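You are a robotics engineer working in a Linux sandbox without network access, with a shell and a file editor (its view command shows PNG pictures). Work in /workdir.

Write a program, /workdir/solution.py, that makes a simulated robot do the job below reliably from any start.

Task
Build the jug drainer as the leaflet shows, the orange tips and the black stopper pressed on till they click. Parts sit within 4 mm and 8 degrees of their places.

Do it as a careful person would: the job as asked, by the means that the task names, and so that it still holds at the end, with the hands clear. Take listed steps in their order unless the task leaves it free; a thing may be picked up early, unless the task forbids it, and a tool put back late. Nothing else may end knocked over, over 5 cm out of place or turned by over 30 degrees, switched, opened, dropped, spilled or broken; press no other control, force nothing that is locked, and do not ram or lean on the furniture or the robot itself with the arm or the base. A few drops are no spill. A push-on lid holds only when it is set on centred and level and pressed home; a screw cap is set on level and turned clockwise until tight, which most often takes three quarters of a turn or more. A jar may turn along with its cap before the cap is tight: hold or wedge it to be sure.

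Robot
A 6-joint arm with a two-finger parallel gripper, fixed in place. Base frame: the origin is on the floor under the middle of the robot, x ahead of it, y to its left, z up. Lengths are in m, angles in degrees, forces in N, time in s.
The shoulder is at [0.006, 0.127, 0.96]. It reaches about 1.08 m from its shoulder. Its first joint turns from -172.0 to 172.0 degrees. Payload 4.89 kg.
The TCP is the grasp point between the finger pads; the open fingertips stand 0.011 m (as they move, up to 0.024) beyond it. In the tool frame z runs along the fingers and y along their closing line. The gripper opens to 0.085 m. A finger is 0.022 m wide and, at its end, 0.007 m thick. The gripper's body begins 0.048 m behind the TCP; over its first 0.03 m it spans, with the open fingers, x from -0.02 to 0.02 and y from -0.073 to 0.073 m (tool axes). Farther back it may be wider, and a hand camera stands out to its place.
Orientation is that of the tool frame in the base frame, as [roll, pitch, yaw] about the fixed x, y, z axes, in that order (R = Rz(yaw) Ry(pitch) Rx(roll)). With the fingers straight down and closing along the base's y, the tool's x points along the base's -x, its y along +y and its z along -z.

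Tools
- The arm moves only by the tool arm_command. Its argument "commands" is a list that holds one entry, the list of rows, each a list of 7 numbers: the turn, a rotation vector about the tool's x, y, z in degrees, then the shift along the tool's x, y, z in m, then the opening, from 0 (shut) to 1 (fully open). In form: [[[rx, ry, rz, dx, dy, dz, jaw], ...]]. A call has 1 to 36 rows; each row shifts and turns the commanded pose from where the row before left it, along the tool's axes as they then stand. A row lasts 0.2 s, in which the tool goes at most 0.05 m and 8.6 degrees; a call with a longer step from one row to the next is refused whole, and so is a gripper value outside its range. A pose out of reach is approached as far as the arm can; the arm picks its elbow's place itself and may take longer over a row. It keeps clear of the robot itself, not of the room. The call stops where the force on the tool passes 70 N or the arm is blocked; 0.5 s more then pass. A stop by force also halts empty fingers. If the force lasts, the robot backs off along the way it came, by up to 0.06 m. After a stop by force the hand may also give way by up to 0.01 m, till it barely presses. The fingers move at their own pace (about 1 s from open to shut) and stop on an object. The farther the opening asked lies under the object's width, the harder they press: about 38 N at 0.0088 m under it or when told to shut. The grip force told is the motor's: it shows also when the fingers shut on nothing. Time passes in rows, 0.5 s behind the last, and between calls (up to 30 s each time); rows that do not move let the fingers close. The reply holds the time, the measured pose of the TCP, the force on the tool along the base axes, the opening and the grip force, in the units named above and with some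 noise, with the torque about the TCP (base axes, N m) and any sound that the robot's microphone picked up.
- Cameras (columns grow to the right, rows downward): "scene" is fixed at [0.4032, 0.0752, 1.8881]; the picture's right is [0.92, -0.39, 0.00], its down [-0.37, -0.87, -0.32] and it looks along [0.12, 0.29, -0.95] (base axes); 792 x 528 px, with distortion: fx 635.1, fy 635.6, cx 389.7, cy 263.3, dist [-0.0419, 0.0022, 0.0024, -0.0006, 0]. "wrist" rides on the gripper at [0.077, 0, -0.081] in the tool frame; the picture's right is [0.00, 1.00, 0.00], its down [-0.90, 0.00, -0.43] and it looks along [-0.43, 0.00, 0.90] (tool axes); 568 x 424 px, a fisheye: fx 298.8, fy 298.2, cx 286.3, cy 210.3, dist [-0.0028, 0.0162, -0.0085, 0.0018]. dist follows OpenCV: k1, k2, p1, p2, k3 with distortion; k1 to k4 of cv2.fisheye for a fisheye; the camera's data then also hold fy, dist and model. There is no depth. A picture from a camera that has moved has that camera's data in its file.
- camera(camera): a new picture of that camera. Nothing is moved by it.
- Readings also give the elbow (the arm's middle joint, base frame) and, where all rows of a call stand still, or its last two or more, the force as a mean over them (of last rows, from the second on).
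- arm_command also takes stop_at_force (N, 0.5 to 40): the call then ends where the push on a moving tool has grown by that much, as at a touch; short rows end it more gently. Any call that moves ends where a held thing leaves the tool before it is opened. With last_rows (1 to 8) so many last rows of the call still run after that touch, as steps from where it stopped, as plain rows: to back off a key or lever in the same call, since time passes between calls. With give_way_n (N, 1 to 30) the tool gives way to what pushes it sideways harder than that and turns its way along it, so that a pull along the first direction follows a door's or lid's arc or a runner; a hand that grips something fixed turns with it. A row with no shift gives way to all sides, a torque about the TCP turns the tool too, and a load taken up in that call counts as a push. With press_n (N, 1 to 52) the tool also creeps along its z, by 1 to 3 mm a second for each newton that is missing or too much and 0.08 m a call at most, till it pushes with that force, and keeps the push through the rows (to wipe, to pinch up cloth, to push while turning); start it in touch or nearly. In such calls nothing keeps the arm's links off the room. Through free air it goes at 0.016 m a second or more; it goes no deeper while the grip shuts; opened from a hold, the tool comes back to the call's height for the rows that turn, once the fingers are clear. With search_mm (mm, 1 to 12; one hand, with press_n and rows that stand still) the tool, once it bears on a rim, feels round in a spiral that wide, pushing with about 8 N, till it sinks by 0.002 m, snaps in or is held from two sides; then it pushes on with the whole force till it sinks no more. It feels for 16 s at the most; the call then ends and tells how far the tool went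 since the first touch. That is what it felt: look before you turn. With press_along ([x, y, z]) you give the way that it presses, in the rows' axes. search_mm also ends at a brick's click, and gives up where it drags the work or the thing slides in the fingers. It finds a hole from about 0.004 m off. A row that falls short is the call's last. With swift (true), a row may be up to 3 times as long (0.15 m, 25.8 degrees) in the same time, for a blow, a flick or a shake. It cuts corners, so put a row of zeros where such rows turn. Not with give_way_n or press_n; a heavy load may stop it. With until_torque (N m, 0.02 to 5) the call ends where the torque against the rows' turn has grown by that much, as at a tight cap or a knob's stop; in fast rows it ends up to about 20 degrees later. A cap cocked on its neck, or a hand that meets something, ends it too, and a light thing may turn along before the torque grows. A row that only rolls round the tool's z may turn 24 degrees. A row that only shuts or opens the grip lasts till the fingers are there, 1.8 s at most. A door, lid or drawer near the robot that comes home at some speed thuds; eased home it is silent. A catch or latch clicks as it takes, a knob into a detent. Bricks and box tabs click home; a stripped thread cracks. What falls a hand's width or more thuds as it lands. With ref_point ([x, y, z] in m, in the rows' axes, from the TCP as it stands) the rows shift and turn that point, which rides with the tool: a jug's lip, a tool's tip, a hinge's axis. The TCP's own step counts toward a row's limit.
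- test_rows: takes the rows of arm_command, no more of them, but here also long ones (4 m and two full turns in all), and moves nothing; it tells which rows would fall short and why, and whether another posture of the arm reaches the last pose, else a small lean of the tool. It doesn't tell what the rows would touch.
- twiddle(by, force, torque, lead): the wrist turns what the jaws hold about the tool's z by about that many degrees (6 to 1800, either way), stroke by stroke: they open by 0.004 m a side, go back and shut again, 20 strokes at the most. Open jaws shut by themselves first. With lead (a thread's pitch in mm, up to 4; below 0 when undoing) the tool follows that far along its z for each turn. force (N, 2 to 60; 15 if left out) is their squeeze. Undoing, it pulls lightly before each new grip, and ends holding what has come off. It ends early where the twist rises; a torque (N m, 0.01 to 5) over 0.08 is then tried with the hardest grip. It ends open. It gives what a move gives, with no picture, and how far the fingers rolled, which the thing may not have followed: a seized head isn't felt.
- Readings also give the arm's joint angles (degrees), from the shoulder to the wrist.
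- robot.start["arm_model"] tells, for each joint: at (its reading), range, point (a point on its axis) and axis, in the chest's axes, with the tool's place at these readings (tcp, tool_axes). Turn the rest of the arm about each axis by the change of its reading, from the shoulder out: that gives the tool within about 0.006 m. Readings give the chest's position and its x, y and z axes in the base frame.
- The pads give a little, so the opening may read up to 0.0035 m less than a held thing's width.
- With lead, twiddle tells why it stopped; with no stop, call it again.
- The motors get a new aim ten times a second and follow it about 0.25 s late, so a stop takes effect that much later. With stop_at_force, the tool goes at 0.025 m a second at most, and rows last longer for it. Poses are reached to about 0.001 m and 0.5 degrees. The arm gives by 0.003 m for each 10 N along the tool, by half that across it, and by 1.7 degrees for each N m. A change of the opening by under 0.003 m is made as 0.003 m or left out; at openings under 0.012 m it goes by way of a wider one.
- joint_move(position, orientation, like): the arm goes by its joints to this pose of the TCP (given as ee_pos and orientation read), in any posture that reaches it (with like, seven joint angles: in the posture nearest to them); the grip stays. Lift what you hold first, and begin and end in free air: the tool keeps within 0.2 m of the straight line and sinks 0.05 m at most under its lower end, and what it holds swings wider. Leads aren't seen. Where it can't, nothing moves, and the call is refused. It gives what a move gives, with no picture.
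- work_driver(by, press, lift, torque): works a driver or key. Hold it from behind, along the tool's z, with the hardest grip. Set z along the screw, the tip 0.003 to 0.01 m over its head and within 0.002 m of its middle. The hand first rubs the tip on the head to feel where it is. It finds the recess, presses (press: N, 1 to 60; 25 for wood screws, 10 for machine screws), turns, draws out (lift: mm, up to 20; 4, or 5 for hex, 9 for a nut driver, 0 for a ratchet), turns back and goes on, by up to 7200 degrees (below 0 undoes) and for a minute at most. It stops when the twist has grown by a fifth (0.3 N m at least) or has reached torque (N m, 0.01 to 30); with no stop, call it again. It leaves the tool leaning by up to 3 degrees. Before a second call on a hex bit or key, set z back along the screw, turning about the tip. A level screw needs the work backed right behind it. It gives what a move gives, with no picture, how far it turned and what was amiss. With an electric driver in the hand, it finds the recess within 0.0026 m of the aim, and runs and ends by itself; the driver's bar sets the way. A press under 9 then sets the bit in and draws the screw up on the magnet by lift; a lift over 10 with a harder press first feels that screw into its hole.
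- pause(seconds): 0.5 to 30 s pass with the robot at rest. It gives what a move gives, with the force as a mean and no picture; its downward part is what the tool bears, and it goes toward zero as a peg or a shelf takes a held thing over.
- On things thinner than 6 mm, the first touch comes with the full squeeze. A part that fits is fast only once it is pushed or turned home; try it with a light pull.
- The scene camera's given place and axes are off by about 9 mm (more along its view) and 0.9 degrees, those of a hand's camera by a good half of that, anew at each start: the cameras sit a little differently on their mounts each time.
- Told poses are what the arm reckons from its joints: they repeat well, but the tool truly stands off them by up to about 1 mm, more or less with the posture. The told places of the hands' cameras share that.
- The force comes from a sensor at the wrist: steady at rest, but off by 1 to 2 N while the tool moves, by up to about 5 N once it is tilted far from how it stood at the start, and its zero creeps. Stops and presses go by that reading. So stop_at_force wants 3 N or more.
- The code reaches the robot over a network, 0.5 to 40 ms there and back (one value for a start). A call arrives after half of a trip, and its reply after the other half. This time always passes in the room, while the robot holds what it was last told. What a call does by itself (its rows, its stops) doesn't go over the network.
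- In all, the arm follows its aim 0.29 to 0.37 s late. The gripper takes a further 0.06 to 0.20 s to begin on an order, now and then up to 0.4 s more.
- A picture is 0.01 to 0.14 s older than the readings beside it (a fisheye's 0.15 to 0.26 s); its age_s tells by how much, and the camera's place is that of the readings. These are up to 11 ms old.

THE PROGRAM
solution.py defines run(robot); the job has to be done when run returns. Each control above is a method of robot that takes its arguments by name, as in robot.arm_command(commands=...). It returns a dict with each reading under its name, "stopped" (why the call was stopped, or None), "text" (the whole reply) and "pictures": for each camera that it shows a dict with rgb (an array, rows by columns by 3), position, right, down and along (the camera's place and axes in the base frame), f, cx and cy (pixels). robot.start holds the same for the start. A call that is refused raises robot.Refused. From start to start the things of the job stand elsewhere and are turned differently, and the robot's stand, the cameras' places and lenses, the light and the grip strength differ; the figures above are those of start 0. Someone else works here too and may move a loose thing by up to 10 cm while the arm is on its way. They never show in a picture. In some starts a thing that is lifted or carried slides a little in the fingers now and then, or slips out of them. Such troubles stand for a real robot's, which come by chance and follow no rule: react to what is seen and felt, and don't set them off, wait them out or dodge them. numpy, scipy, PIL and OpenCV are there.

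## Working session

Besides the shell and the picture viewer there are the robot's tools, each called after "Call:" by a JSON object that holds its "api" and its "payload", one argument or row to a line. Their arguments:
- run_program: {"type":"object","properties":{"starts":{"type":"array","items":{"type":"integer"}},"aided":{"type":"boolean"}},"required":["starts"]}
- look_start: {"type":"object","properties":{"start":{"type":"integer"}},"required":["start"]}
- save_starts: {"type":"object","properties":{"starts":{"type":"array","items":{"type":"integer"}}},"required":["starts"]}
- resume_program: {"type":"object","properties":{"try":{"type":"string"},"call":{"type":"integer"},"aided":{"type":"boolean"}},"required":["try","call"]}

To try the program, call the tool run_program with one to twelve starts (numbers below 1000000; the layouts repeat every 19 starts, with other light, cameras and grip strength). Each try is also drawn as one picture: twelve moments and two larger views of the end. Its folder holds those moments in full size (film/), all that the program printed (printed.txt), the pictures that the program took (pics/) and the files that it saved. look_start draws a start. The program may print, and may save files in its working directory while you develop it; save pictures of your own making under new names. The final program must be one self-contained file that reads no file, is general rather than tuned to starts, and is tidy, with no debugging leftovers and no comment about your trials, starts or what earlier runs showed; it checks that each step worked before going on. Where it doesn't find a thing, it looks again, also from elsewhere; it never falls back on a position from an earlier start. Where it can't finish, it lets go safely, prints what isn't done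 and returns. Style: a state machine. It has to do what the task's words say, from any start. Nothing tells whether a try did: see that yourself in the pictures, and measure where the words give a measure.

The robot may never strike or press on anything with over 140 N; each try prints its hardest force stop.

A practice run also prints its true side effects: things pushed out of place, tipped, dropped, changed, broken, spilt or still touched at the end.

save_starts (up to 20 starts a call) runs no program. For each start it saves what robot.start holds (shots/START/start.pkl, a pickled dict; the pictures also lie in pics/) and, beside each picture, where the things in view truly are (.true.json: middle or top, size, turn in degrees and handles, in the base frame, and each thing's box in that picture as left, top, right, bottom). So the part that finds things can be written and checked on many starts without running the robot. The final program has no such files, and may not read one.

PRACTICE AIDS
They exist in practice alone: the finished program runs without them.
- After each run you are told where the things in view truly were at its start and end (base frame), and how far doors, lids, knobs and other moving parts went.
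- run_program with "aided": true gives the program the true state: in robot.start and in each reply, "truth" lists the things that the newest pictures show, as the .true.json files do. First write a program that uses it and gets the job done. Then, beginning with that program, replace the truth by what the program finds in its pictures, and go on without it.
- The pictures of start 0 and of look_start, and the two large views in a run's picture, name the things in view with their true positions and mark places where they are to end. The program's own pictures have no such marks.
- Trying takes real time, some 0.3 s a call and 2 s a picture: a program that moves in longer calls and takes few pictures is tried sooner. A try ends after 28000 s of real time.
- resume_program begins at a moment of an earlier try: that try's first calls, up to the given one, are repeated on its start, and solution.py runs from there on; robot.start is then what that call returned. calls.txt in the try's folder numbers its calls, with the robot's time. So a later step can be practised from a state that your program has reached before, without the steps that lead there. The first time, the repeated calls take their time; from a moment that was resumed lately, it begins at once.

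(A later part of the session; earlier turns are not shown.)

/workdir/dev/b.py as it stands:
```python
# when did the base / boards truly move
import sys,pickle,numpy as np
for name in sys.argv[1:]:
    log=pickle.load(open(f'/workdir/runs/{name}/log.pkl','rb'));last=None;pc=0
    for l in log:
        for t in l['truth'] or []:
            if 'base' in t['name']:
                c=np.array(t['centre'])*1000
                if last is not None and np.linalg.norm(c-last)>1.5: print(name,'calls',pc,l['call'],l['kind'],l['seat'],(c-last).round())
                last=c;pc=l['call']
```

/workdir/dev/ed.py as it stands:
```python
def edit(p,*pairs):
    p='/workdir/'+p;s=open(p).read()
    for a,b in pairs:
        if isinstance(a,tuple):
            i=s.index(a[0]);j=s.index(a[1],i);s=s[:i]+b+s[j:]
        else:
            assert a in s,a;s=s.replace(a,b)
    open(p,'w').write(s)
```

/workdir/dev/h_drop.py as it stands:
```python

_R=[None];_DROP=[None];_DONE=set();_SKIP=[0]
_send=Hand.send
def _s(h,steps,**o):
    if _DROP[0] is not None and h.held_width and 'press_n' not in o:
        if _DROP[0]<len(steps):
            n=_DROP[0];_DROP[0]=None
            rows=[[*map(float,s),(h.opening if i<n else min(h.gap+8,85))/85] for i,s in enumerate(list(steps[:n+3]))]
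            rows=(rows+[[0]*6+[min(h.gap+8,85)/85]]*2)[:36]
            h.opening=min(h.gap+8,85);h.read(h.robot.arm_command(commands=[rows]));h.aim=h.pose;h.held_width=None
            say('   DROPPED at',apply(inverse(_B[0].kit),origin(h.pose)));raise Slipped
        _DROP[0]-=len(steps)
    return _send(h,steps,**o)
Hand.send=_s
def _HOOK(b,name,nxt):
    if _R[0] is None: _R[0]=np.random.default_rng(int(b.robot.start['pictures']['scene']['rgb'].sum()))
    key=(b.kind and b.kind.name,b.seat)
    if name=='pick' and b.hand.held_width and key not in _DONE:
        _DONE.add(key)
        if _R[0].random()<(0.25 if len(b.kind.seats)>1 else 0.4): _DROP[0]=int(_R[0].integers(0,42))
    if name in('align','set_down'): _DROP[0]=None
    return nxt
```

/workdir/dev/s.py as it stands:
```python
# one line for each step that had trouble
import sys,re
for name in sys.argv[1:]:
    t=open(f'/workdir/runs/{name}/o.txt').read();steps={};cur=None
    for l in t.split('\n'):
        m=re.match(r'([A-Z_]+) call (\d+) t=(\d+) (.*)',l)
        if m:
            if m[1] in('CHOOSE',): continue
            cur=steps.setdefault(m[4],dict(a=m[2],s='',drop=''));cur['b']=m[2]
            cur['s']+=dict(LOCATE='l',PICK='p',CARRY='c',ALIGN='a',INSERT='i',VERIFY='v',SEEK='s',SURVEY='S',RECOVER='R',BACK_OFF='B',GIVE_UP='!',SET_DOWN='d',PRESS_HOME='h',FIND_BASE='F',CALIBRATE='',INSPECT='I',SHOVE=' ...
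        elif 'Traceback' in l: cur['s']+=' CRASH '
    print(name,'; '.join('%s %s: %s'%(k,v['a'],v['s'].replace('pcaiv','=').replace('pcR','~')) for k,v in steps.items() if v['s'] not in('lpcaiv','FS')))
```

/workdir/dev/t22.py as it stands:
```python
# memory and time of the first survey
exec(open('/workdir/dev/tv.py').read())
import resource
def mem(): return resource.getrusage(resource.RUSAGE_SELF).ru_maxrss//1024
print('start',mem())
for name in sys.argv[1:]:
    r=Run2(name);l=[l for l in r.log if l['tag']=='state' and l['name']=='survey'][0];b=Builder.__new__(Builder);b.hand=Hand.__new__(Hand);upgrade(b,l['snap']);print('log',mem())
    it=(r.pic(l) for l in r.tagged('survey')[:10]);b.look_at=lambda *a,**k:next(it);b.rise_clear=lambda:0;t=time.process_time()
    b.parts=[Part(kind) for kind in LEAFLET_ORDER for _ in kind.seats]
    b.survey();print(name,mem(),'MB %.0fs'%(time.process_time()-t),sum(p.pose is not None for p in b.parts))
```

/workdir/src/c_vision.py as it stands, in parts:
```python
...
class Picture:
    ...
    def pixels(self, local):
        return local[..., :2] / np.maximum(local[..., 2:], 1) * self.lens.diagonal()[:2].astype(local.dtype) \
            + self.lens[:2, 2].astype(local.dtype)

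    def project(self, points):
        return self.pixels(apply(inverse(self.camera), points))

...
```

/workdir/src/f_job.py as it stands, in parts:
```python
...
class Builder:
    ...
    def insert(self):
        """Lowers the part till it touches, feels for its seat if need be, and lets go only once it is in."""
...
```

```bash
cd /workdir && export OMP_NUM_THREADS=1 OPENBLAS_NUM_THREADS=1 && python - <<'E'
import sys;sys.path.insert(0,'dev')
from ed import edit
edit('src/c_vision.py',
(("        return local[..., :2] / np.maximum(local[..., 2:], 1) * self.lens","    def project"),
"""        (fx, _, cx), (_, fy, cy), _ = self.lens.tolist()
        depth = np.maximum(local[..., 2], 1)
        return np.stack([fx * local[..., 0] / depth + cx, fy * local[..., 1] / depth + cy], -1)

"""))
E
python dev/t22.py 016_start28; python dev/v.py 016_start38 315 350 | cut -c1-900;  python dev/v.py 016_start28 463 500 | cut -c1-900; dev/mk.sh dev/h_drop.py
```

```text
start 80
log 125
016_start28 307 MB 19s 16

hoop 1: |LOCAT315 [296.8 -46.5 54.5] tilt 1 ERR [-0.2 -0.3 0.5]/ 0 |PICK319 c0.4T w 58 lean 1->0 gap 57.6 [-0. -0. 63.5] |CARRY326 |ALIGN329 slip [-0.6 -0. 3. ] [0.1 3.2 0. ] goal z 790.5 |INSER335 F z 807.7 |ALIGN337 slip [-0.5 -0. 0.1] [0.1 2.1 0. ] goal z 793.4 |INSER339 F z 806.2 > 341 {P10, S4} {went: [0.001, -0.0028, -0.0008]} [-6.3, -5.1, 10.7] z 792.6 > 343 {P8, } {} [-4.5, -3.6, 6.2] z 792.7 |VERIF346 [-114.3 -56.5 66.1] tilt 5 ERR [0.6 -0.1 1.1]/ 5 seat 1

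divider 0: |LOCAT463 [340. 15.3 54. ] tilt 3 ERR [4.6 0. 0.2]/ 3 |PICK467 c0.4T w 45 lean 3->0 gap 44.9 [-0. 0. 90.6] |CARRY474 |ALIGN477 slip [-0. 0. -3.4] [-0.1 -0.7 0. ] goal z 828.2 |INSER479 F z 889.2 |ALIGN481 slip [-0.1 0. -0.2] [-0.2 -0.5 0. ] goal z 825.1 |INSER483 F z 825.3 > 485 {P8, } {} [1.0, 0.7, 6.0] z 824.9 |VERIF488 [76.2 -54.5 67.9] tilt 1 ERR [1.4 -0.2 -0.9]/ 1 seat 0
divider 0: |INSPE493
```

Call:
{"api": "run_program", "payload": {
  "starts": [40,41,42,43,44,45,46],
  "aided": true
}}

```text
start 40: the program ran to its end; ended at 981 s after 544 calls; force stops 0; side effects: none; picture: runs/017_start40/film.png
truly, at the start (base frame, m): jug drainer base middle [0.531, 0.514, 0.732], turned -46.0 degrees; jug post middle [0.221, 0.876, 0.794], turned -133.0 degrees; splash collar middle [0.174, 0.825, 0.724], turned -133.0 degrees; lid hoop middle [0.732, 0.214, 0.764], turned 132.0 degrees; jug post middle [0.284, 0.818, 0.794], turned -133.0 degrees; splash collar middle [0.237, 0.766, 0.724], turned -133.0 degrees; lid hoop middle [0.692, 0.258, 0.764], turned 132.0 degrees; jug post middle [0.348, 0.76, 0.794], turned -133.0 degrees; splash collar middle [0.301, 0.708, 0.724], turned -133.0 degrees; lid hoop middle [0.651, 0.302, 0.764], turned 132.0 degrees; drain disc middle [0.838, 0.151, 0.73], turned -108.0 degrees; spoon holder middle [0.738, 0.365, 0.754], turned 42.0 degrees; holder divider middle [0.799, 0.298, 0.764], turned 132.0 degrees; post tip middle [0.124, 0.77, 0.73], turned -133.0 degrees; post tip middle [0.187, 0.712, 0.73], turned -133.0 degrees; post tip middle [0.251, 0.654, 0.73], turned -133.0 degrees
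truly, at the end (base frame, m): jug drainer base middle [0.531, 0.514, 0.732], turned -46.0 degrees; jug post middle [0.481, 0.63, 0.805], turned -139.0 degrees; splash collar middle [0.481, 0.63, 0.759], turned -136.0 degrees; lid hoop middle [0.436, 0.535, 0.775], turned 134.0 degrees; jug post middle [0.563, 0.545, 0.805], turned -145.0 degrees; splash collar middle [0.563, 0.545, 0.759], turned -153.0 degrees; lid hoop middle [0.41, 0.562, 0.775], turned 134.0 degrees; jug post middle [0.645, 0.46, 0.805], turned -132.0 degrees; splash collar middle [0.645, 0.46, 0.759], turned -143.0 degrees; lid hoop middle [0.382, 0.591, 0.776], turned 134.0 degrees; drain disc middle [0.484, 0.486, 0.743], turned -74.0 degrees; spoon holder middle [0.544, 0.422, 0.765], turned 135.0 degrees; holder divider middle [0.544, 0.422, 0.779], turned 135.0 degrees; post tip middle [0.481, 0.63, 0.881], turned -143.0 degrees; post tip middle [0.563, 0.545, 0.881], turned -144.0 degrees; post tip middle [0.645, 0.46, 0.881], turned -136.0 degrees
The jug drainer is built.

start 41: the program ran to its end; ended at 1495 s after 848 calls; force stops 0; side effects: none; picture: runs/017_start41/film.png
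truly, at the start (base frame, m): jug drainer base middle [0.373, 0.435, 0.732], turned -40.0 degrees; jug post middle [0.109, 0.812, 0.794], turned -143.0 degrees; splash collar middle [0.053, 0.77, 0.724], turned -143.0 degrees; lid hoop middle [0.594, 0.156, 0.764], turned 135.0 degrees; jug post middle [0.161, 0.743, 0.794], turned -143.0 degrees; splash collar middle [0.105, 0.701, 0.724], turned -143.0 degrees; lid hoop middle [0.552, 0.198, 0.764], turned 135.0 degrees; jug post middle [0.213, 0.675, 0.794], turned -143.0 degrees; splash collar middle [0.157, 0.633, 0.724], turned -143.0 degrees; lid hoop middle [0.509, 0.24, 0.764], turned 135.0 degrees; drain disc middle [0.687, 0.067, 0.728], turned 177.0 degrees; spoon holder middle [0.593, 0.307, 0.754], turned 45.0 degrees; holder divider middle [0.657, 0.243, 0.764], turned 135.0 degrees; post tip middle [-0.006, 0.725, 0.73], turned -143.0 degrees; post tip middle [0.046, 0.657, 0.73], turned -143.0 degrees; post tip middle [0.098, 0.588, 0.73], turned -143.0 degrees
truly, at the end (base frame, m): jug drainer base middle [0.373, 0.435, 0.732], turned -40.0 degrees; jug post middle [0.31, 0.545, 0.805], turned -159.0 degrees; splash collar middle [0.31, 0.545, 0.759], turned -155.0 degrees; lid hoop middle [0.276, 0.445, 0.775], turned 140.0 degrees; jug post middle [0.401, 0.47, 0.805], turned -147.0 degrees; splash collar middle [0.402, 0.469, 0.759], turned 177.0 degrees; lid hoop middle [0.247, 0.469, 0.775], turned 141.0 degrees; jug post middle [0.492, 0.394, 0.805], turned -177.0 degrees; splash collar middle [0.493, 0.395, 0.759], turned -147.0 degrees; lid hoop middle [0.219, 0.492, 0.775], turned 140.0 degrees; drain disc middle [0.329, 0.401, 0.743], turned -154.0 degrees; spoon holder middle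 [0.397, 0.345, 0.765], turned -40.0 degrees; holder divider middle [0.397, 0.345, 0.779], turned 140.0 degrees; post tip middle [0.31, 0.545, 0.881], turned -137.0 degrees; post tip middle [0.401, 0.47, 0.881], turned 122.0 degrees; post tip middle [0.492, 0.394, 0.881], turned -139.0 degrees
The jug drainer is built.

start 42: the program ran to its end; ended at 1141 s after 664 calls; force stops 0; side effects: none; picture: runs/017_start42/film.png
truly, at the start (base frame, m): jug drainer base middle [0.532, 0.378, 0.732], turned -43.0 degrees; jug post middle [0.246, 0.757, 0.794], turned -139.0 degrees; splash collar middle [0.194, 0.71, 0.724], turned -139.0 degrees; lid hoop middle [0.74, 0.078, 0.764], turned 134.0 degrees; jug post middle [0.303, 0.692, 0.794], turned -139.0 degrees; splash collar middle [0.251, 0.646, 0.724], turned -139.0 degrees; lid hoop middle [0.698, 0.121, 0.764], turned 134.0 degrees; jug post middle [0.36, 0.628, 0.794], turned -139.0 degrees; splash collar middle [0.307, 0.581, 0.724], turned -139.0 degrees; lid hoop middle [0.656, 0.164, 0.764], turned 134.0 degrees; drain disc middle [0.85, -0.037, 0.723], turned -120.0 degrees; spoon holder middle [0.74, 0.229, 0.754], turned 44.0 degrees; holder divider middle [0.803, 0.165, 0.764], turned 134.0 degrees; post tip middle [0.138, 0.661, 0.73], turned -139.0 degrees; post tip middle [0.195, 0.597, 0.73], turned -139.0 degrees; post tip middle [0.252, 0.532, 0.73], turned -139.0 degrees
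truly, at the end (base frame, m): jug drainer base middle [0.532, 0.378, 0.732], turned -43.0 degrees; jug post middle [0.476, 0.491, 0.805], turned -150.0 degrees; splash collar middle [0.475, 0.491, 0.759], turned -103.0 degrees; lid hoop middle [0.407, 0.42, 0.776], turned 137.0 degrees; jug post middle [0.562, 0.411, 0.805], turned -146.0 degrees; splash collar middle [0.563, 0.411, 0.759], turned -155.0 degrees; lid hoop middle [0.381, 0.443, 0.775], turned 137.0 degrees; jug post middle [0.649, 0.331, 0.805], turned -143.0 degrees; splash collar middle [0.649, 0.331, 0.759], turned -147.0 degrees; lid hoop middle [0.389, 0.552, 0.715], turned 28.0 degrees; drain disc middle [0.85, -0.037, 0.723], turned -120.0 degrees; spoon holder middle [0.74, 0.229, 0.754], turned 44.0 degrees; holder divider middle [0.803, 0.164, 0.764], turned 134.0 degrees; post tip middle [0.476, 0.491, 0.881], turned -147.0 degrees; post tip middle [0.562, 0.411, 0.881], turned -143.0 degrees; post tip middle [0.649, 0.331, 0.881], turned -147.0 degrees
Not done: hoop 3, stopper 1, drain disc 1, spoon holder 1, divider 1

start 43: the program ran to its end; ended at 1962 s after 1051 calls; force stops 0; side effects: none; picture: runs/017_start43/film.png
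truly, at the start (base frame, m): jug drainer base middle [0.424, 0.492, 0.732], turned -45.0 degrees; jug post middle [0.142, 0.828, 0.794], turned -130.0 degrees; splash collar middle [0.098, 0.774, 0.724], turned -130.0 degrees; lid hoop middle [0.626, 0.181, 0.764], turned 124.0 degrees; jug post middle [0.208, 0.772, 0.794], turned -130.0 degrees; splash collar middle [0.164, 0.719, 0.724], turned -130.0 degrees; lid hoop middle [0.593, 0.231, 0.764], turned 124.0 degrees; jug post middle [0.274, 0.717, 0.794], turned -130.0 degrees; splash collar middle [0.229, 0.664, 0.724], turned -130.0 degrees; lid hoop middle [0.56, 0.281, 0.764], turned 124.0 degrees; drain disc middle [0.717, 0.112, 0.732], turned 120.0 degrees; spoon holder middle [0.654, 0.33, 0.754], turned 34.0 degrees; holder divider middle [0.705, 0.254, 0.764], turned 124.0 degrees; post tip middle [0.05, 0.717, 0.73], turned -130.0 degrees; post tip middle [0.116, 0.662, 0.73], turned -130.0 degrees; post tip middle [0.182, 0.607, 0.73], turned -130.0 degrees
truly, at the end (base frame, m): jug drainer base middle [0.432, 0.485, 0.732], turned -44.0 degrees; jug post middle [0.377, 0.599, 0.805], turned -133.0 degrees; splash collar middle [0.378, 0.599, 0.759], turned -135.0 degrees; lid hoop middle [0.336, 0.502, 0.775], turned 137.0 degrees; jug post middle [0.462, 0.518, 0.805], turned -129.0 degrees; splash collar middle [0.462, 0.518, 0.759], turned -133.0 degrees; lid hoop middle [0.309, 0.527, 0.775], turned 136.0 degrees; jug post middle [0.548, 0.437, 0.805], turned -143.0 degrees; splash collar middle [0.547, 0.436, 0.759], turned -142.0 degrees; lid hoop middle [0.282, 0.553, 0.775], turned -44.0 degrees; drain disc middle [0.385, 0.456, 0.747], turned 44.0 degrees; spoon holder middle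 [0.45, 0.395, 0.765], turned -44.0 degrees; holder divider middle [0.449, 0.394, 0.779], turned 136.0 degrees; post tip middle [0.377, 0.599, 0.881], turned -124.0 degrees; post tip middle [0.462, 0.518, 0.881], turned -130.0 degrees; post tip middle [0.548, 0.437, 0.881], turned -132.0 degrees
The jug drainer is built.

start 44: the program ran to its end; ended at 1519 s after 792 calls; force stops 0; side effects: none; picture: runs/017_start44/film.png
truly, at the start (base frame, m): jug drainer base middle [0.418, 0.493, 0.732], turned -44.0 degrees; jug post middle [0.138, 0.86, 0.794], turned -134.0 degrees; splash collar middle [0.089, 0.81, 0.724], turned -134.0 degrees; lid hoop middle [0.629, 0.191, 0.764], turned 135.0 degrees; jug post middle [0.199, 0.8, 0.794], turned -134.0 degrees; splash collar middle [0.15, 0.75, 0.724], turned -134.0 degrees; lid hoop middle [0.587, 0.233, 0.764], turned 135.0 degrees; jug post middle [0.261, 0.74, 0.794], turned -134.0 degrees; splash collar middle [0.212, 0.69, 0.724], turned -134.0 degrees; lid hoop middle [0.544, 0.276, 0.764], turned 135.0 degrees; drain disc middle [0.687, 0.116, 0.732], turned -167.0 degrees; spoon holder middle [0.628, 0.342, 0.754], turned 45.0 degrees; holder divider middle [0.692, 0.278, 0.764], turned 135.0 degrees; post tip middle [0.037, 0.757, 0.73], turned -134.0 degrees; post tip middle [0.098, 0.697, 0.73], turned -134.0 degrees; post tip middle [0.16, 0.637, 0.73], turned -134.0 degrees
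truly, at the end (base frame, m): jug drainer base middle [0.418, 0.493, 0.732], turned -44.0 degrees; jug post middle [0.365, 0.607, 0.805], turned -142.0 degrees; splash collar middle [0.365, 0.608, 0.759], turned -141.0 degrees; lid hoop middle [0.629, 0.191, 0.764], turned 135.0 degrees; jug post middle [0.449, 0.525, 0.805], turned -118.0 degrees; splash collar middle [0.449, 0.525, 0.759], turned -145.0 degrees; lid hoop middle [0.587, 0.233, 0.764], turned 135.0 degrees; jug post middle [0.534, 0.443, 0.805], turned -103.0 degrees; splash collar middle [0.534, 0.443, 0.759], turned -140.0 degrees; lid hoop middle [0.544, 0.276, 0.764], turned 135.0 degrees; drain disc middle [0.687, 0.116, 0.732], turned -167.0 degrees; spoon holder middle [0.628, 0.342, 0.754], turned 45.0 degrees; holder divider middle [0.692, 0.278, 0.764], turned 135.0 degrees; post tip middle [0.401, 0.576, 0.742], turned -19.0 degrees; post tip middle [0.449, 0.525, 0.881], turned -133.0 degrees; post tip middle [0.534, 0.443, 0.881], turned -146.0 degrees
Not done: orange tip 3, hoop 1, hoop 2, hoop 3, stopper 1, drain disc 1, spoon holder 1, divider 1

start 45: the program ran to its end; ended at 1182 s after 678 calls; force stops 0; side effects: none; picture: runs/017_start45/film.png
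truly, at the start (base frame, m): jug drainer base middle [0.397, 0.455, 0.732], turned -45.0 degrees; jug post middle [0.125, 0.803, 0.794], turned -132.0 degrees; splash collar middle [0.079, 0.751, 0.724], turned -132.0 degrees; lid hoop middle [0.594, 0.156, 0.764], turned 135.0 degrees; jug post middle [0.189, 0.745, 0.794], turned -132.0 degrees; splash collar middle [0.142, 0.693, 0.724], turned -132.0 degrees; lid hoop middle [0.552, 0.198, 0.764], turned 135.0 degrees; jug post middle [0.253, 0.688, 0.794], turned -132.0 degrees; splash collar middle [0.206, 0.636, 0.724], turned -132.0 degrees; lid hoop middle [0.509, 0.24, 0.764], turned 135.0 degrees; drain disc middle [0.751, 0.06, 0.723], turned 88.0 degrees; spoon holder middle [0.593, 0.307, 0.754], turned 45.0 degrees; holder divider middle [0.657, 0.243, 0.764], turned 135.0 degrees; post tip middle [0.029, 0.696, 0.73], turned -132.0 degrees; post tip middle [0.093, 0.638, 0.73], turned -132.0 degrees; post tip middle [0.157, 0.581, 0.73], turned -132.0 degrees
truly, at the end (base frame, m): jug drainer base middle [0.397, 0.455, 0.732], turned -45.0 degrees; jug post middle [0.345, 0.57, 0.805], turned -136.0 degrees; splash collar middle [0.345, 0.57, 0.759], turned -136.0 degrees; lid hoop middle [0.302, 0.474, 0.775], turned 135.0 degrees; jug post middle [0.429, 0.487, 0.805], turned -148.0 degrees; splash collar middle [0.429, 0.487, 0.759], turned -150.0 degrees; lid hoop middle [0.277, 0.5, 0.776], turned 135.0 degrees; jug post middle [0.512, 0.404, 0.805], turned -151.0 degrees; splash collar middle [0.512, 0.404, 0.759], turned -139.0 degrees; lid hoop middle [0.247, 0.529, 0.775], turned 135.0 degrees; drain disc middle [0.565, 0.265, 0.732], turned 122.0 degrees; spoon holder middle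 [0.593, 0.308, 0.754], turned 46.0 degrees; holder divider middle [0.657, 0.243, 0.764], turned 135.0 degrees; post tip middle [0.345, 0.57, 0.881], turned -149.0 degrees; post tip middle [0.429, 0.487, 0.881], turned -128.0 degrees; post tip middle [0.512, 0.404, 0.881], turned -26.0 degrees
Not done: drain disc 1, spoon holder 1, divider 1

start 46: the program ran to its end; ended at 1109 s after 622 calls; force stops 0; side effects: none; picture: runs/017_start46/film.png
truly, at the start (base frame, m): jug drainer base middle [0.465, 0.526, 0.732], turned -45.0 degrees; jug post middle [0.193, 0.873, 0.794], turned -143.0 degrees; splash collar middle [0.137, 0.832, 0.724], turned -143.0 degrees; lid hoop middle [0.665, 0.226, 0.764], turned 135.0 degrees; jug post middle [0.245, 0.804, 0.794], turned -143.0 degrees; splash collar middle [0.188, 0.762, 0.724], turned -143.0 degrees; lid hoop middle [0.622, 0.269, 0.764], turned 135.0 degrees; jug post middle [0.296, 0.735, 0.794], turned -143.0 degrees; splash collar middle [0.24, 0.693, 0.724], turned -143.0 degrees; lid hoop middle [0.58, 0.311, 0.764], turned 135.0 degrees; drain disc middle [0.823, 0.154, 0.723], turned 55.0 degrees; spoon holder middle [0.663, 0.378, 0.754], turned 45.0 degrees; holder divider middle [0.727, 0.314, 0.764], turned 135.0 degrees; post tip middle [0.078, 0.787, 0.73], turned -143.0 degrees; post tip middle [0.129, 0.718, 0.73], turned -143.0 degrees; post tip middle [0.18, 0.649, 0.73], turned -143.0 degrees
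truly, at the end (base frame, m): jug drainer base middle [0.465, 0.526, 0.732], turned -45.0 degrees; jug post middle [0.412, 0.641, 0.805], turned -109.0 degrees; splash collar middle [0.413, 0.641, 0.759], turned -151.0 degrees; lid hoop middle [0.369, 0.545, 0.775], turned 136.0 degrees; jug post middle [0.496, 0.558, 0.805], turned -159.0 degrees; splash collar middle [0.497, 0.558, 0.759], turned -153.0 degrees; lid hoop middle [0.343, 0.571, 0.775], turned 136.0 degrees; jug post middle [0.58, 0.475, 0.805], turned -157.0 degrees; splash collar middle [0.58, 0.476, 0.759], turned -146.0 degrees; lid hoop middle [0.316, 0.596, 0.775], turned 135.0 degrees; drain disc middle [0.418, 0.497, 0.743], turned 17.0 degrees; spoon holder middle [0.482, 0.435, 0.765], turned 135.0 degrees; holder divider middle [0.482, 0.435, 0.779], turned 135.0 degrees; post tip middle [0.412, 0.641, 0.881], turned -145.0 degrees; post tip middle [0.496, 0.558, 0.881], turned -111.0 degrees; post tip middle [0.58, 0.475, 0.881], turned -151.0 degrees
The jug drainer is built.
```

```bash
cd /workdir; python dev/s.py 017_start4{0,1,2,3,4,5,6}; python dev/b.py 017_start43; cat dev/v.py dev/p.py
```

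```text
017_start40 hoop 0 300: lpcaiaiv; stopper 0 391: l~sl=; divider 0 499: lpcaiaiaivI
017_start41 post 0 36: l~sl=; collar 1 171: l~slpBBIlpBBIlpBBIlpBBIlpBBIlpBBIl=; orange tip 1 436: l~slpdl=; hoop 2 593: l~slpcaiaiv; spoon holder 0 711: lpcaRsl=; divider 0 764: lpcaiaivlslpcaiaivI
017_start42 collar 1 143: l~slv; collar 2 179: l~sl=; hoop 0 325: l~slplplpl=lsSl=; hoop 2 512: SlsSSSlsSS!
017_start43 hoop 0 294: l~slplplpdlpdl=l=; hoop 1 417: l=l=; hoop 2 448: lpcaiaivlpcaiaiv; stopper 0 485: l~slplplplplpdlpdlpcaih; drain disc 0 640: l=l=l=l=l=lpcaiaiaidIlv; spoon holder 0 936: lplsl=; divider 0 981: l~slpcaiaivI
017_start44 post 0 36: l~sl=; post 1 91: l~sl=; collar 1 196: lpcaRslv; orange tip 2 325: l~slplplplplplplplplplplplplplplplplplplplplp!
017_start45 collar 2 171: lpcaRslv; orange tip 0 212: l~slplsl~slpdl=; orange tip 2 370: l~sl=; stopper 0 503: l~slpdlpdl=; drain disc 0 592: l~slsSlsBBBBBBBBBBBBBBBBBBBB!
017_start46 post 2 90: l~sl=; orange tip 1 265: l~slpdl=; orange tip 2 344: l~sl=; drain disc 0 506: l~sl=; divider 0 581: lpcaiaivI
017_start43 calls 326 335 hoop 0 [ 8. -7.  0.]
import sys,re,glob
run=sys.argv[1];lo=int(sys.argv[2]) if len(sys.argv)>2 else 0;hi=int(sys.argv[3]) if len(sys.argv)>3 else 99999
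f=glob.glob(f'/workdir/runs/*{run}/o.txt');f.sort();t=open(f[-1]).read()
t=re.sub(r"'press_along': \[.*?\],? ?","",t);t=re.sub(r"stopped in row \d+: ","",t);t=re.sub(r"; the commanded pose[^'\"]*","",t)
for a,b in(("the force on the tool changed by as much as was asked","F"),("{'stop_at_force': ","{"),("'the tool went since the first touch'","went"),("'stopped': ",""),("it sank and bears again, or is held from two sides","sank"),("'press_n': ","P"),("'search_mm': ","S"),("'heard': ",""),(" seat None",""),(" true tilt","/")): t=t.replace(a,b)
t=t.replace("{\"F's line, as far along as the tool got\"}","F");t=re.sub(r"(\n     .*)+",lambda m:' ..'+m[0].split('\n')[-1],t);t=re.sub(r"plan cost (\S+) final (.)\S+",r"c\1\2",t)
t=re.sub(r"\n +> \d+ \{[45]\} F \[.*?\]",r"\n  F",t)
out='';call=0;last=''
for l in t.split('\n'):
    m=re.match(r'([A-Z_]+) call (\d+) t=(\d+) (.*)',l)
    if m:
        call=int(m[2])
        if not lo<=call<=hi: continue
        if m[1]=='CHOOSE': continue
        if m[1] in('LOCATE','SURVEY','INSPECT') or m[4]!=last: out+='\n'+m[4]+':'
        last=m[4];out+=' |'+m[1][:5]+m[2]
    elif lo<=call<=hi and 'lag' not in l and 'cpu' not in l: out+=' '+re.sub(r'\s+',' ',l).strip().replace('[ ','[')
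ok=lambda l:re.fullmatch(r'[^|]*\|LOCAT[^|]*\|PICK[^|]*\|CARRY[^|]*\|ALIGN[^|]*\|INSER[^|>]*\|VERIF[^|]*seat \d',l)
print('\n'.join(l.split('|')[0]+'ok' if ok(l) and len(sys.argv)<5 else l for l in out.split('\n')).replace('ok\n','ok; '))
# show logged pictures: run call1 call2 ...
exec(open('/workdir/dev/tv.py').read())
r=Run2(sys.argv[1]);ims=[]
for c in sys.argv[2:]:
    l=[l for l in r.log if l['tag']!='state' and l['call']>=int(c)][0]
    im=r.shot(l)['rgb'][:,:,::-1].copy();cv2.putText(im,'%d %s'%(l['call'],l['tag']),(5,18),0,.6,(0,0,255),2);ims.append(cv2.resize(im,(568,424)))
while len(ims)%2: ims.append(ims[0]*0)
cv2.imwrite('/workdir/view/a.png',np.vstack([np.hstack(ims[i:i+2]) for i in range(0,len(ims),2)]))
```

```bash
cd /workdir && python dev/v.py 017_start41 171 260 | cut -c1-700; echo; python dev/v.py 017_start42 325 700 | cut -c1-900; echo; python dev/v.py 017_start44 325 400 | cut -c1-700; echo; python dev/v.py 017_start45 592 700 | cut -c1-1200
```

```text
collar 1: |LOCAT171 [-375.1 35.9 14. ] tilt 0 ERR [-1.2 -0.7 0.1]/ 0 |PICK177 c0.8T w 52 lean 0->0 gap 52.0 [-0. -0. 23.5] |CARRY184 > 186 {} {'thud'} [-0.4, 0.7, 0.4] z 925.7 DROPPED at [-2.8 45. 215.6] EXC Slipped err [397.7 471.6 925.7] self.carry_to(shift((self.kind.entry - self.kind.let_go + 20) * Z) @ s |RECOV186 |SEEK189 [-42.4 44.3 25.4] tilt 11 ERR [-1.3 0.1 0.6]/ 0
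collar 1: |LOCAT197 [-41.9 44.4 25. ] tilt 0 ERR [-0.9 -0.1 0.1]/ 0 |PICK204 EXC Blocked err [368. 499.5 789.2] hand.move(shift(28 * Z) @ tool) |BACK_210 EXC Blocked err [367.3 499. 827.5] hand.move(shift(70 * unit((origin(self.home) - origin(hand.aim)) * (1, |BACK_211
collar 1: |INSPE212
collar 1: |LOCAT220 [-41.9 44.3 25. ] tilt 0 ERR [-1. -0.2 0.1]/ 0 |PICK227 EXC Blocked err [365.6 498.4 788.7] hand.move(shift(28 * Z) @ tool) |BACK_233 EXC Blocked err [364.6 496.9 827.3] hand.move(shift(70 * unit((origin(self.home) - origin(hand.aim)) * (1, |BACK_234
collar 1: |INSPE235
collar 1: |LOCAT247 [-41.8 44.4 25. ] tilt 0 ERR [-0.8 -0.2 0.1]/ 0 |PICK255 EXC Blocked err [365.2 498. 788.6] hand.move(shift(28 * Z) @ tool)


hoop 0: |LOCAT325 [235.7 -75.1 54.5] tilt 1 ERR [-0.8 -0.7 0.8]/ 0 |PICK329 c0.3T w 58 lean 1->0 gap 57.5 [0. -0. 64.3] |CARRY336 DROPPED at [-154.8 -53.6 120.5] EXC Slipped err [381.2 442.4 830.8] self.carry_to(shift((self.kind.entry - self.kind.let_go + 20) * Z) @ s |RECOV338 |SEEK341 [-281.4 -89. 8.3] tilt 89 ERR [-0.1 0.5 0.7]/ 90
hoop 0: |LOCAT349 [-281.6 -87.4 8.1] tilt 91 ERR [0.7 1.9 0.5]/ 90 |PICK355 > 361 {} {'the held thing left the tool'} [0.4, 0.2, 2.1] z 742.4 c13.0F w 58 lean 9->2 gap 70.8 [-19.4 0. 53.3]
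hoop 0: |LOCAT363 [-282.2 -83.7 6.8] tilt 90 ERR [-2.2 -4. -0.9]/ 90 |PICK370 > 376 {} {'the held thing left the tool'} [-1.0, -3.1, 13.5] z 740.9 c16.9F w 58 lean 8->2 gap 70.8 [-19.4 0. 53.3]
hoop 0: |LOCAT378 [-278.9 -107.2 13.6] tilt 89 ERR [-3.6 2.4 5.9]/ 89 |PICK385 c5.9T w 58 lean 44->45 gap 70.8 [-17.9 0. 71.2]
hoop 0: |LOCAT393 [-276.9 -113.1 8.5] tilt 94 ERR [0.9 2.7 3.9]/ 88 |PICK400 c8.0T w 58 lean 49->45 gap 58.0 [-17. 0. 79.4] |CARRY407 |ALIGN410 slip [-1.2 -0. -1.4] [0. 0.2 0. ] goal z 811.5 |INSER416 F z 811.0 > 418 {P8, } {} [-3.5, 1.7, 6.9] z 810.2 |VERIF421 [-154.5 -53.5 65.5] tilt 0 ERR [-7.5 -109.7 60.8]/ 88
hoop 0: |LOCAT426 [-154.5 -53.5 65.5] tilt 0 ERR [-7.5 -109.7 60.8]/ 88 |SEEK430
hoop 0: |SURVE437
hoop 0: |LOCAT458 [295.7 -78.4 54.5] tilt 0 ERR [-0.7 -0.5 0.8]/ 0 |PICK462 c0.3T w 58 lean 0->0 gap 57.5 [-0. 0. 63.4] |CARRY469 |ALIGN472 slip [-0.2 -0. -2.3] [0. 0.2 0. ] goal z 796.1 |INSER474 F z 796.1 > 476 {P8, } {} [-0.8, -1.6, 9.1] z 796.0 |VERIF479 [-155.6 -52.8 64.4] tilt 1 ERR [0.2 0.6 -0.3]/ 0 seat 0
hoop 1: |LOCAT485 [355.4 -81.6 54.5] tilt 0 ERR [-0.7 -0.2 0.8]/ 0 |PICK489 c0.2T w 58 lean 0->0 gap 57.5 [-0. -0. 62.5] |CARRY496 |ALIGN499 slip [0.1 -0. -0.1] [0. -0.5 0. ] goal z 792.9 |INSER501 F z 792.8 > 503 {P8, } {} [-1.1, -1.3, 7.2] z 792.8 |VERIF506 [-120.6 -53.2 65.4] tilt 3 ERR [-0.2 -0.4 -0.2]/ 4 seat 1
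hoop 2: |SURVE512
hoop 2: |LOCAT533 [262.4 -181.7 49.9] tilt 5 ERR [196.1 -353.4 -15.7]/ 4 |SEEK537
hoop 2: |SURVE544
hoop 2: |SURVE565
hoop 2: |SURVE587
hoop 2: |LOCAT609 [237.1 -181. 42.9] tilt 5 ERR [177.9 -335.8 -22.8]/ 4 |SEEK613
hoop 2: |SURVE620
hoop 2: |SURVE641 |GIVE_663


orange tip 2: |LOCAT325 [-458.4 -72.2 18.9] tilt 3 ERR [0.3 0.4 -0.2]/ 0 |PICK329 c0.8T w 24 lean 3->0 gap 21.1 [-0.1 -0. 24.9] |CARRY336 > 340 {} {'thud'} [0.0, -0.5, -0.7] z 926.3 DROPPED at [-117.2 43.9 215.4] EXC Slipped err [364.2 605.7 926.3] self.carry_to(shift((self.kind.entry - self.kind.let_go + 20) * Z) @ s |RECOV340 |SEEK343 [-69.8 49. 31. ] tilt 95 ERR [1. 0.6 -0.1]/ 96
orange tip 2: |LOCAT351 [-70.2 48.9 30.3] tilt 98 ERR [0.6 0.8 -0.8]/ 96 |PICK363 F z 795.0 c17.4F w 24 lean 16->15 gap 36.6 [-21.7 0. 1.2]
orange tip 2: |LOCAT371 [-69.9 47.5 32. ] tilt 90 ERR [-0.1 -0.4 0.9]/ 96 |PICK384 F z 793.8 c21.2F w 24 lean 17->8 gap 37.4 [-22.3 0. 4.1]
orange tip 2: |LOCAT392 [-70.1 48.8 30.6] tilt 97 ERR [0.6 0.7 -0.5]/ 96


drain disc 0: |LOCAT592 [530.2 -33.7 13. ] tilt 0 ERR [0.1 -0.2 0.3]/ 0 |PICK596 c0.5T w 11 lean 0->0 gap 11.9 [-0. -0. 31.6] |CARRY603 > 605 {} {'thud'} [0.4, -0.6, 0.1] z 865.4 DROPPED at [173.3 -46.5 155.1] EXC Slipped err [487.5 300.7 865.4] self.carry_to(shift((self.kind.entry - self.kind.let_go + 20) * Z) @ s |RECOV605 |SEEK608 [238.9 -24.8 15.7] tilt 98 ERR [-15.5 5.2 -6. ]/ 132
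drain disc 0: |LOCAT616 [238.9 -24.8 15.7] tilt 98 ERR [-15.5 5.2 -6. ]/ 132 |SEEK622
drain disc 0: |SURVE629
drain disc 0: |LOCAT650 [-71.6 -190.8 6.1] tilt 119 ERR [-353.3 104.3 -15.6]/ 132 |SEEK656 EXC Blocked err [202.8 343.5 928.3] pictures = [self.look_at(place, 310, lean=lean, side=side) for lean, s |BACK_658 EXC Blocked err [202.8 343.5 928.3] hand.move(shift(70 * unit((origin(self.home) - origin(hand.aim)) * (1, |BACK_659 EXC Blocked err [202.8 343.5 928.3] hand.move(shift(70 * unit((origin(self.home) - origin(hand.aim)) * (1, |BACK_660 EXC Blocked err [202.8 343.5 928.3] hand.move(shift(70 * unit((origin(self.home) - origin(hand.aim)) * (1, |BACK_661 EXC Blocked err [202.8 343.5 928.3] hand.move(shift(70 * unit((origin(self.home) - origin(hand.aim)) * (1, |BACK_662 EXC Blocked err [202.8 343.5 928.3] hand.move(shift(70 * unit((origin(self.home) - origin(hand.aim)) * (1, |BACK_663 EXC Blocked err [202.8 343.5 928.3] hand.move(shift(70 * unit((origin(self.home) - origin(hand.aim)) * (1, |BACK_664 EXC Blocked err [202.8 343.5 928.3] hand.move(shift(70 * unit((origin(self.home) - origin(hand.aim)) * (1, |BACK_665 EXC Blocked err [202.8 343.5 928.3] hand.move(shift(70 * unit((origin(self.home) - origin(hand.aim)) * (1, |BACK_666 EXC Blocked err [202.8 343.5 928.3] hand.move(shift(70 *
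```

```bash
cd /workdir && ls runs/017_start44/film runs/017_start44/pics | head -30; python dev/v.py 017_start43 294 485 | cut -c1-800;  python dev/v.py 017_start43 485 1000 | cut -c1-700
```

```text
runs/017_start44/film:
00_0s.png
01_39s.png
02_110s.png
03_166s.png
04_236s.png
05_371s.png
06_513s.png
07_787s.png
08_924s.png
09_1080s.png
10_1332s.png
11_1519s.png

runs/017_start44/pics:
000_scene.json
000_scene.png
000_wrist.json
000_wrist.png
002_scene.json
002_scene.png
003_wrist.json
003_wrist.png
005_wrist.json
005_wrist.png
008_wrist.json
008_wrist.png
010_wrist.json
010_wrist.png
013_wrist.json

hoop 0: |LOCAT294 [245.1 -54. 54.5] tilt 1 ERR [-1. -0.6 0.9]/ 0 |PICK298 c0.4T w 58 lean 1->0 gap 57.5 [0. 0. 63.9] |CARRY305 > 307 {} {'thud'} [0.1, 0.2, 0.2] z 830.0 DROPPED at [-154.7 -53.3 119.6] EXC Slipped err [276.4 563.3 830. ] self.carry_to(shift((self.kind.entry - self.kind.let_go + 20) * Z) @ s |RECOV307 |SEEK310 [-214.8 -111.7 8.8] tilt 88 ERR [-1.4 0.4 -3.8]/ 89
hoop 0: |LOCAT318 [-217. -110.1 13.6] tilt 89 ERR [-1.7 3.1 1. ]/ 89 |PICK324 c12.9F w 58 lean 16->17 gap 71.3 [-18.7 0. 48.2]
hoop 0: |LOCAT332 [-205.8 -118.7 13.6] tilt 88 ERR [-4.9 -0.9 6. ]/ 89 |PICK339 F z 748.8 c8.0T w 58 lean 36->53 gap 71.3 [-20.1 0. 68.7]
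hoop 0: |LOCAT348 [-204. -112.8 4.6] tilt 89 ERR [0.5 2. -3. ]/ 89 |PICK355 c2.8F w 6 lean 6->6 gap 5.6 [-22.4 26. 13.6] |SET_D362
hoop 0: |LOCAT369 [599.5 -0.2 4.6] tilt 88 ERR [0.8 -0.8 0. ]/ 88 |PICK376 c10.5F w 58 lean 6->6 gap 58.0 [-17.5 0. 64.8] |SET_D383 F z 733.1
hoop 0: |LOCAT387 [597.2 -1.4 4.6] tilt 88 ERR [-3.6 -0. 0. ]/ 88 |PICK394 c6.0T w 58 lean 36->53 gap 57.5 [18.2 0. 67.8] |CARRY401 |ALIGN405 slip [1.1 -0. -0.9] [0. -0. 0.] goal z 799.6 |INSER407 F z 800.3 > 409 {P8, } {} [0.3, 1.5, 7.6] z 800.0 |VERIF412 [-154.7 -52.7 65.3] tilt 1 ERR [-0.1 -0.3 0.7]/ 0 seat 0
hoop 1: |LOCAT417 [303.7 -65.8 54.5] tilt 1 ERR [-0.9 -0.3 0.9]/ 0 |PICK421 c0.3T w 58 lean 1->0 gap 57.5 [0. -0. 64.9] |CARRY428 |ALIGN431 slip [0.5 -0. 0.1] [0.1 -1.1 0. ] goal z 795.3 |INSER437 F z 802.2 > 439 {P8, } {} [-0.7, -0.7, 7.7] z 802.1 |VERIF442 [-117.3 -54.9 65.3] tilt 0 ERR [-0.2 -0.3 0.7]/ 0 seat 1
hoop 2: |LOCAT448 [362.5 -77.6 54.5] tilt 0 ERR [-0.7 -0.2 0.9]/ 0 |PICK452 c0.3T w 58 lean 0->0 gap 57.5 [-0. 0. 63.1] |CARRY459 |ALIGN462 slip [-0. -0. 1.5] [0. -0.1 0. ] goal z 792.1 |INSER464 F z 809.3 |ALIGN466 slip [0.2 -0.1 -0.7] [0.1 -1.1 0.1] goal z 794.2 |INSER472 F z 809.2 > 474 {P10, S4} {'sank', went: [-0.0027, -0.0021, -0.0158]} [-0.1, -0.1, 1.2] z 793.4 > 476 {P8, } {} [-0.8, -1.1, 7.6] z 793.4 |VERIF479 [-79.5 -60.2 64.8] tilt 4 ERR [-0.2 -0.7 0.2]/ 0 seat 2
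stopper 0: |LOCAT485 [426. 8.7 18.5] tilt 0

stopper 0: |LOCAT485 [426. 8.7 18.5] tilt 0 |PICK491 c0.6T w 24 lean 0->0 gap 21.1 [0. -0. 25.2] |CARRY500 > 502 {} {'thud'} [-0.1, -0.1, 0.3] z 854.6 DROPPED at [150.2 -56.1 144.2] EXC Slipped err [490.3 346. 854.6] self.carry_to(shift((self.kind.entry - self.kind.let_go + 20) * Z) @ s |RECOV502 |SEEK505 [141.5 -70. 30.2] tilt 91
stopper 0: |LOCAT513 [141. -70.1 32. ] tilt 90 |PICK519 F z 768.9 c7.4F w 24 lean 22->38 gap 36.8 [-22.1 0. 19.4]
stopper 0: |LOCAT525 [141. -70.1 32. ] tilt 90 |PICK532 F z 768.8 c9.4F w 24 lean 30->60 gap 37.7 [22.1 0. 22.9]
stopper 0: |LOCAT540 [141.1 -70.2 32. ] tilt 90 |PICK550 F z 773.8 c10.0F w 24 lean 21->45 gap 37.2 [-21.7 0. 16. ]
stopper 0: |LOCAT556 [141. -70.3 32. ] tilt 90 |PICK563 F z 768.8 c11.1F w 24 lean 30->30 gap 37.2 [-22.1 0. 22.9]
stopper 0: |LOCAT571 [141.3 -70.1 32. ] tilt 90 |PICK579 c11.5F w 24 lean 8->8 gap 20.9 [-23.5 0. 7.1] |SET_D586 F z 745.9
stopper 0: |LOCAT592 [600.1 -0.9 11.2] tilt 89 |PICK599 c5.4F w 24 lean 29->30 gap 21.1 [-17. 0. 19.9] |SET_D606
stopper 0: |LOCAT610 [597.7 -5.1 8.6] tilt 0 |PICK615 c0.6T w 24 lean 0->0 gap 21.1 [-0. -0. 26.4] |CARRY622 |ALIGN625 slip [0. 0. -0.2] [0.1 -0.4 0. ] goal z 756.9 |INSER627 F z 766.7 > 629 {P10, S4} {'sank', went: [-0.0059, -0.0023, -0.0104]} [0.1, 0.8, 1.9] z 756.2 > 631 {P30, } {} [-7.1, -3.2, 30.1] z 754.8 |PRESS634 F z 772.5 > 638 {P38, } {} [-7.0, -3.2, 38.1] z 772.3
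drain disc 0: |LOCAT640 [476.4 -60.6 22. ] tilt 0 ERR [0. 0.3 0.4]/ 0 |PICK645 c0.5T w 11 lean 0->0 gap 11.6 [-0. -0. 32.5] |CARRY652 |ALIGN655 slip [0. 0. -4.3] [0. 0.4 0. ] goal z 767.2 |INSER657 F z 771.1 > 659 {P8, } {} [-0.5, -0.7, 7.9] z 771.0 |VERIF662 [-8. -54.3 40.6] tilt 14 ERR [0.5 1. 1. ]/ 19
drain disc 0: |LOCAT667 [-6.3 -54.7 42.7] tilt 24 ERR [1.5 -0.5 3.1]/ 19 |PICK671 c1.1T w 11 lean 24->0 gap 12.0 [0.1 -0. 31.2] |CARRY679 |ALIGN682 slip [0.2 0. -5.8] [0. -0.2 0. ] goal z 767.5 |INSER684 F z 773.8 > 686 {P10, S4} {went: [0.0032, 0.0003, -0.0016]} [-0.3, 1.8, 7.0] z 770.8 > 688 {P8, } {} [0.1, -0.5, 7.1] z 771.1 |VERIF691 [-10.9 -56.1 33. ] tilt 0 ERR [-7.7 3.7 -4.6]/ 13
drain disc 0: |LOCAT696 [-2. -53. 39.7] tilt 16 ERR [0.8 -0.3 2.1]/ 13 |PICK700 c0.8T w 11 lean 16->0 gap 12.0 [-0. 0. 31.5] |CARRY708 |ALIGN711 slip [-0.3 -0. -8.9] [-0. 1.1 -0. ] goal z 770.9 |INSER713 F z 772.8 > 715 {P8, } {} [1.6, -1.0, 7.1] z 771.7 |VERIF718 [-11.1 -56. 33. ] tilt 0 ERR [-9.8 5.9 0.4]/ 0
drain disc 0: |LOCAT723 [0.9 -52.4 34.6] tilt 5 ERR [1.2 0. 2. ]/ 0 |PICK727 c0.6T w 11 lean 5->0 gap 12.0 [0. 0. 32.7] |CARRY735 |ALIGN738 slip [-0. -0. -6.1] [-0. -0.2 0. ] goal z 769.2 |INSER740 F z 773.4 > 742 {P10, S4} {went: [-0.0009, -0.0008, -0.0008]} [1.4, 1.7, 7.5] z 771.8 > 744 {P8, } {} [1.0, 0.8, 7.4] z 771.8 |VERIF747 [-10.6 -56.1 33. ] tilt 0 ERR [-9.6 5.5 0.4]/ 0
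drain disc 0: |LOCAT752 [-0. -53.1 33. ] tilt 0 ERR [0. 0.1 0.4]/ 0 |PICK756 c0.6T w 11 lean 0->0 gap 11.6 [0. 0. 32.8] |CARRY764 |ALIGN767 slip [-0.2 -0. -4.3] [0. 1.5 -0. ] goal z 767.5 |INSER769 F z 771.0 > 771 {P8, } {} [-0.8, -0.9, 8.0] z 770.9 |VERIF774 [-10.5 -56.2 33. ] tilt 0 ERR [-6.5 2.3 -4.6]/ 14
drain disc 0: |LOCAT779 [-2.7 -53. 41. ] tilt 17 ERR [1.2 -0.9 3.5]/ 14 |PICK783 c0.8T w 11 lean 17->0 gap 11.6 [-0.1 0. 31.6] |CARRY791 |ALIGN794 slip [-0. -0. -4.5] [0. 0.1 0. ] goal z 766.5 |INSER796 F z 773.2 > 798 {P10, S4} {went: [-0.0004, 0.0038, -0.0011]} [-2.6, 1.6, 9.0] z 771.0 |ALIGN800 slip [-0. -0. -2.9] [0.1 0.9 -0. ] goal z 765.0 |INSER804 F z 771.0 > 806 {P10, S4} {went: [0.0019, -0.0011, -0.0009]} [2.2, -1.0, 7.8] z 769.9 |ALIGN808 slip [-0. -0. -1.] [0.1 0.9 -0. ] goal z 763.1 |INSER810 F z 770.5 > 812 {P10, S4} {went: [0.0036, 0.0055, -0.0004]} [-2.6, -0.1, 7.6] z 769.8 |SET_D814 F z 767.4
drain disc 0: |INSPE819
hoop 0: |LOCAT839 [-154.5 -52.4 65.5] tilt 0 ERR [0.2 -0.2 0.9]/ 0 |PICK843 c0.3T w 58 lean 0->0 gap 57.5 [0. 0. 63.8] |CARRY850 |ALIGN853 slip [0.1 -0. -0.9] [0. 0.3 0. ] goal z 795.1 |INSER855 F z 794.3 > 857 {P8, } {} [-0.4, -1.1, 7.5] z 794.2 |VERIF860 [-143.2 -57.2 64.3] tilt 1 ERR [-0.2 -0.6 -0.3]/ 0 seat 0
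hoop 1: |LOCAT866 [-117.4 -54.8 65.5] tilt 0 ERR [-0.2 -0.1 0.9]/ 0 |PICK870 c0.4T w 58 lean 0->0 gap 57.5 [0. 0. 72.5] |CARRY877 |ALIGN880 slip [0.1 -0. -1.4] [0. 0. 0.] goal z 804.2 |INSER882 F z 803.0 > 884 {P8, } {} [0.1, -0.5, 7.5] z 802.8 |VERIF887 [-106.3 -56.3 64.9] tilt 0 ERR [-0.4 0. 0.3]/ 0 seat 1
hoop 2: |LOCAT893 [-79.8 -60.6 65.5] tilt 0 ERR [-0.7 -0.7 0.9]/ 0 |PICK897 c0.4T w 58 lean 0->0 gap 57.5 [-0. 0. 64.5] |CARRY904 |ALIGN907 slip [-0.5 -0. 1.4] [0. 3.5 0. ] goal z 793.6 |INSER911 F z 806.9 |ALIGN913 slip [-0.3 -0. 0.4] [0. 3.2 0. ] goal z 794.5 |INSER915 F z 810.7 > 917 {P10, S4} {'sank', went: [-0.0001, -0.0001, -0.0144]} [0.5, 0.5, 2.1] z 794.8 > 919 {P8, } {} [-0.8, -1.5, 8.0] z 794.9 |VERIF922 [-69.4 -55.2 65. ] tilt 1 ERR [-0.6 -0.3 0.4]/ 0 seat 2
drain disc 0: |LOCAT928 [0.5 -51.6 34.3] tilt 8 ERR [3.5 -1.1 -3.3]/ 12 |VERIF932 [-0.4 -52.7 36.1] tilt 5 ERR [2.1 -1.3 -1.5]/ 12 seat 0
spoon holder 0: |LOCAT936 [277.8 47.7 44. ] tilt 0 ERR [-1.1 -0.7 0.4]/ 0 |PICK940 c0.2T w 52 lean 0->0 gap 85.3 [0. 0. 58.6]
spoon holder 0: |LOCAT942 [277.8 47.7 44. ] tilt 0 ERR [-10.1 53.3 0.4]/ 0 |SEEK946 [323.7 17.7 42.5] tilt 2 ERR [1.2 -0.4 -1.1]/ 0
spoon holder 0: |LOCAT953 [322.1 16.5 44. ] tilt 0 ERR [-0.8 -0.1 0.4]/ 0 |PICK957 c0.3T w 52 lean 0->0 gap 51.9 [0. 0. 57.9] |CARRY964 |ALIGN967 slip [-1.8 -0. 0.6] [0. 0.2 -0. ] goal z 787.7 |INSER969 F z 800.0 > 971 {P10, S4} {'sank', went: [-0.0006, -0.0008, -0.0117]} [0.6, 0.6, 1.6] z 788.3 > 973 {P8, } {} [-1.4, -0.5, 8.3] z 788.2 |VERIF976 [87.2 -51.5 54.7] tilt 0 ERR [-1.1 -0.4 0.1]/ 0 seat 0
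divider 0: |LOCAT981 [368.3 32.2 52.3] tilt 3 ERR [2.1 0.5 -1.3]/ 4 |PICK985 c0.4T w 45 lean 3->0 gap 44.8 [-0. 0. 89.7] |CARRY992 DROPPED at [370.1 29. 193.5] EXC Slipped err [706.1 250.9 903.9] self.carry_to(shift((self.kind.entry - self.kind.let_go + 20) * Z) @ s |RECOV993 |SEEK996 [369.5 29.8 49.8] tilt 7 ERR [0.2 -0.1 -3.8]/ 8
```

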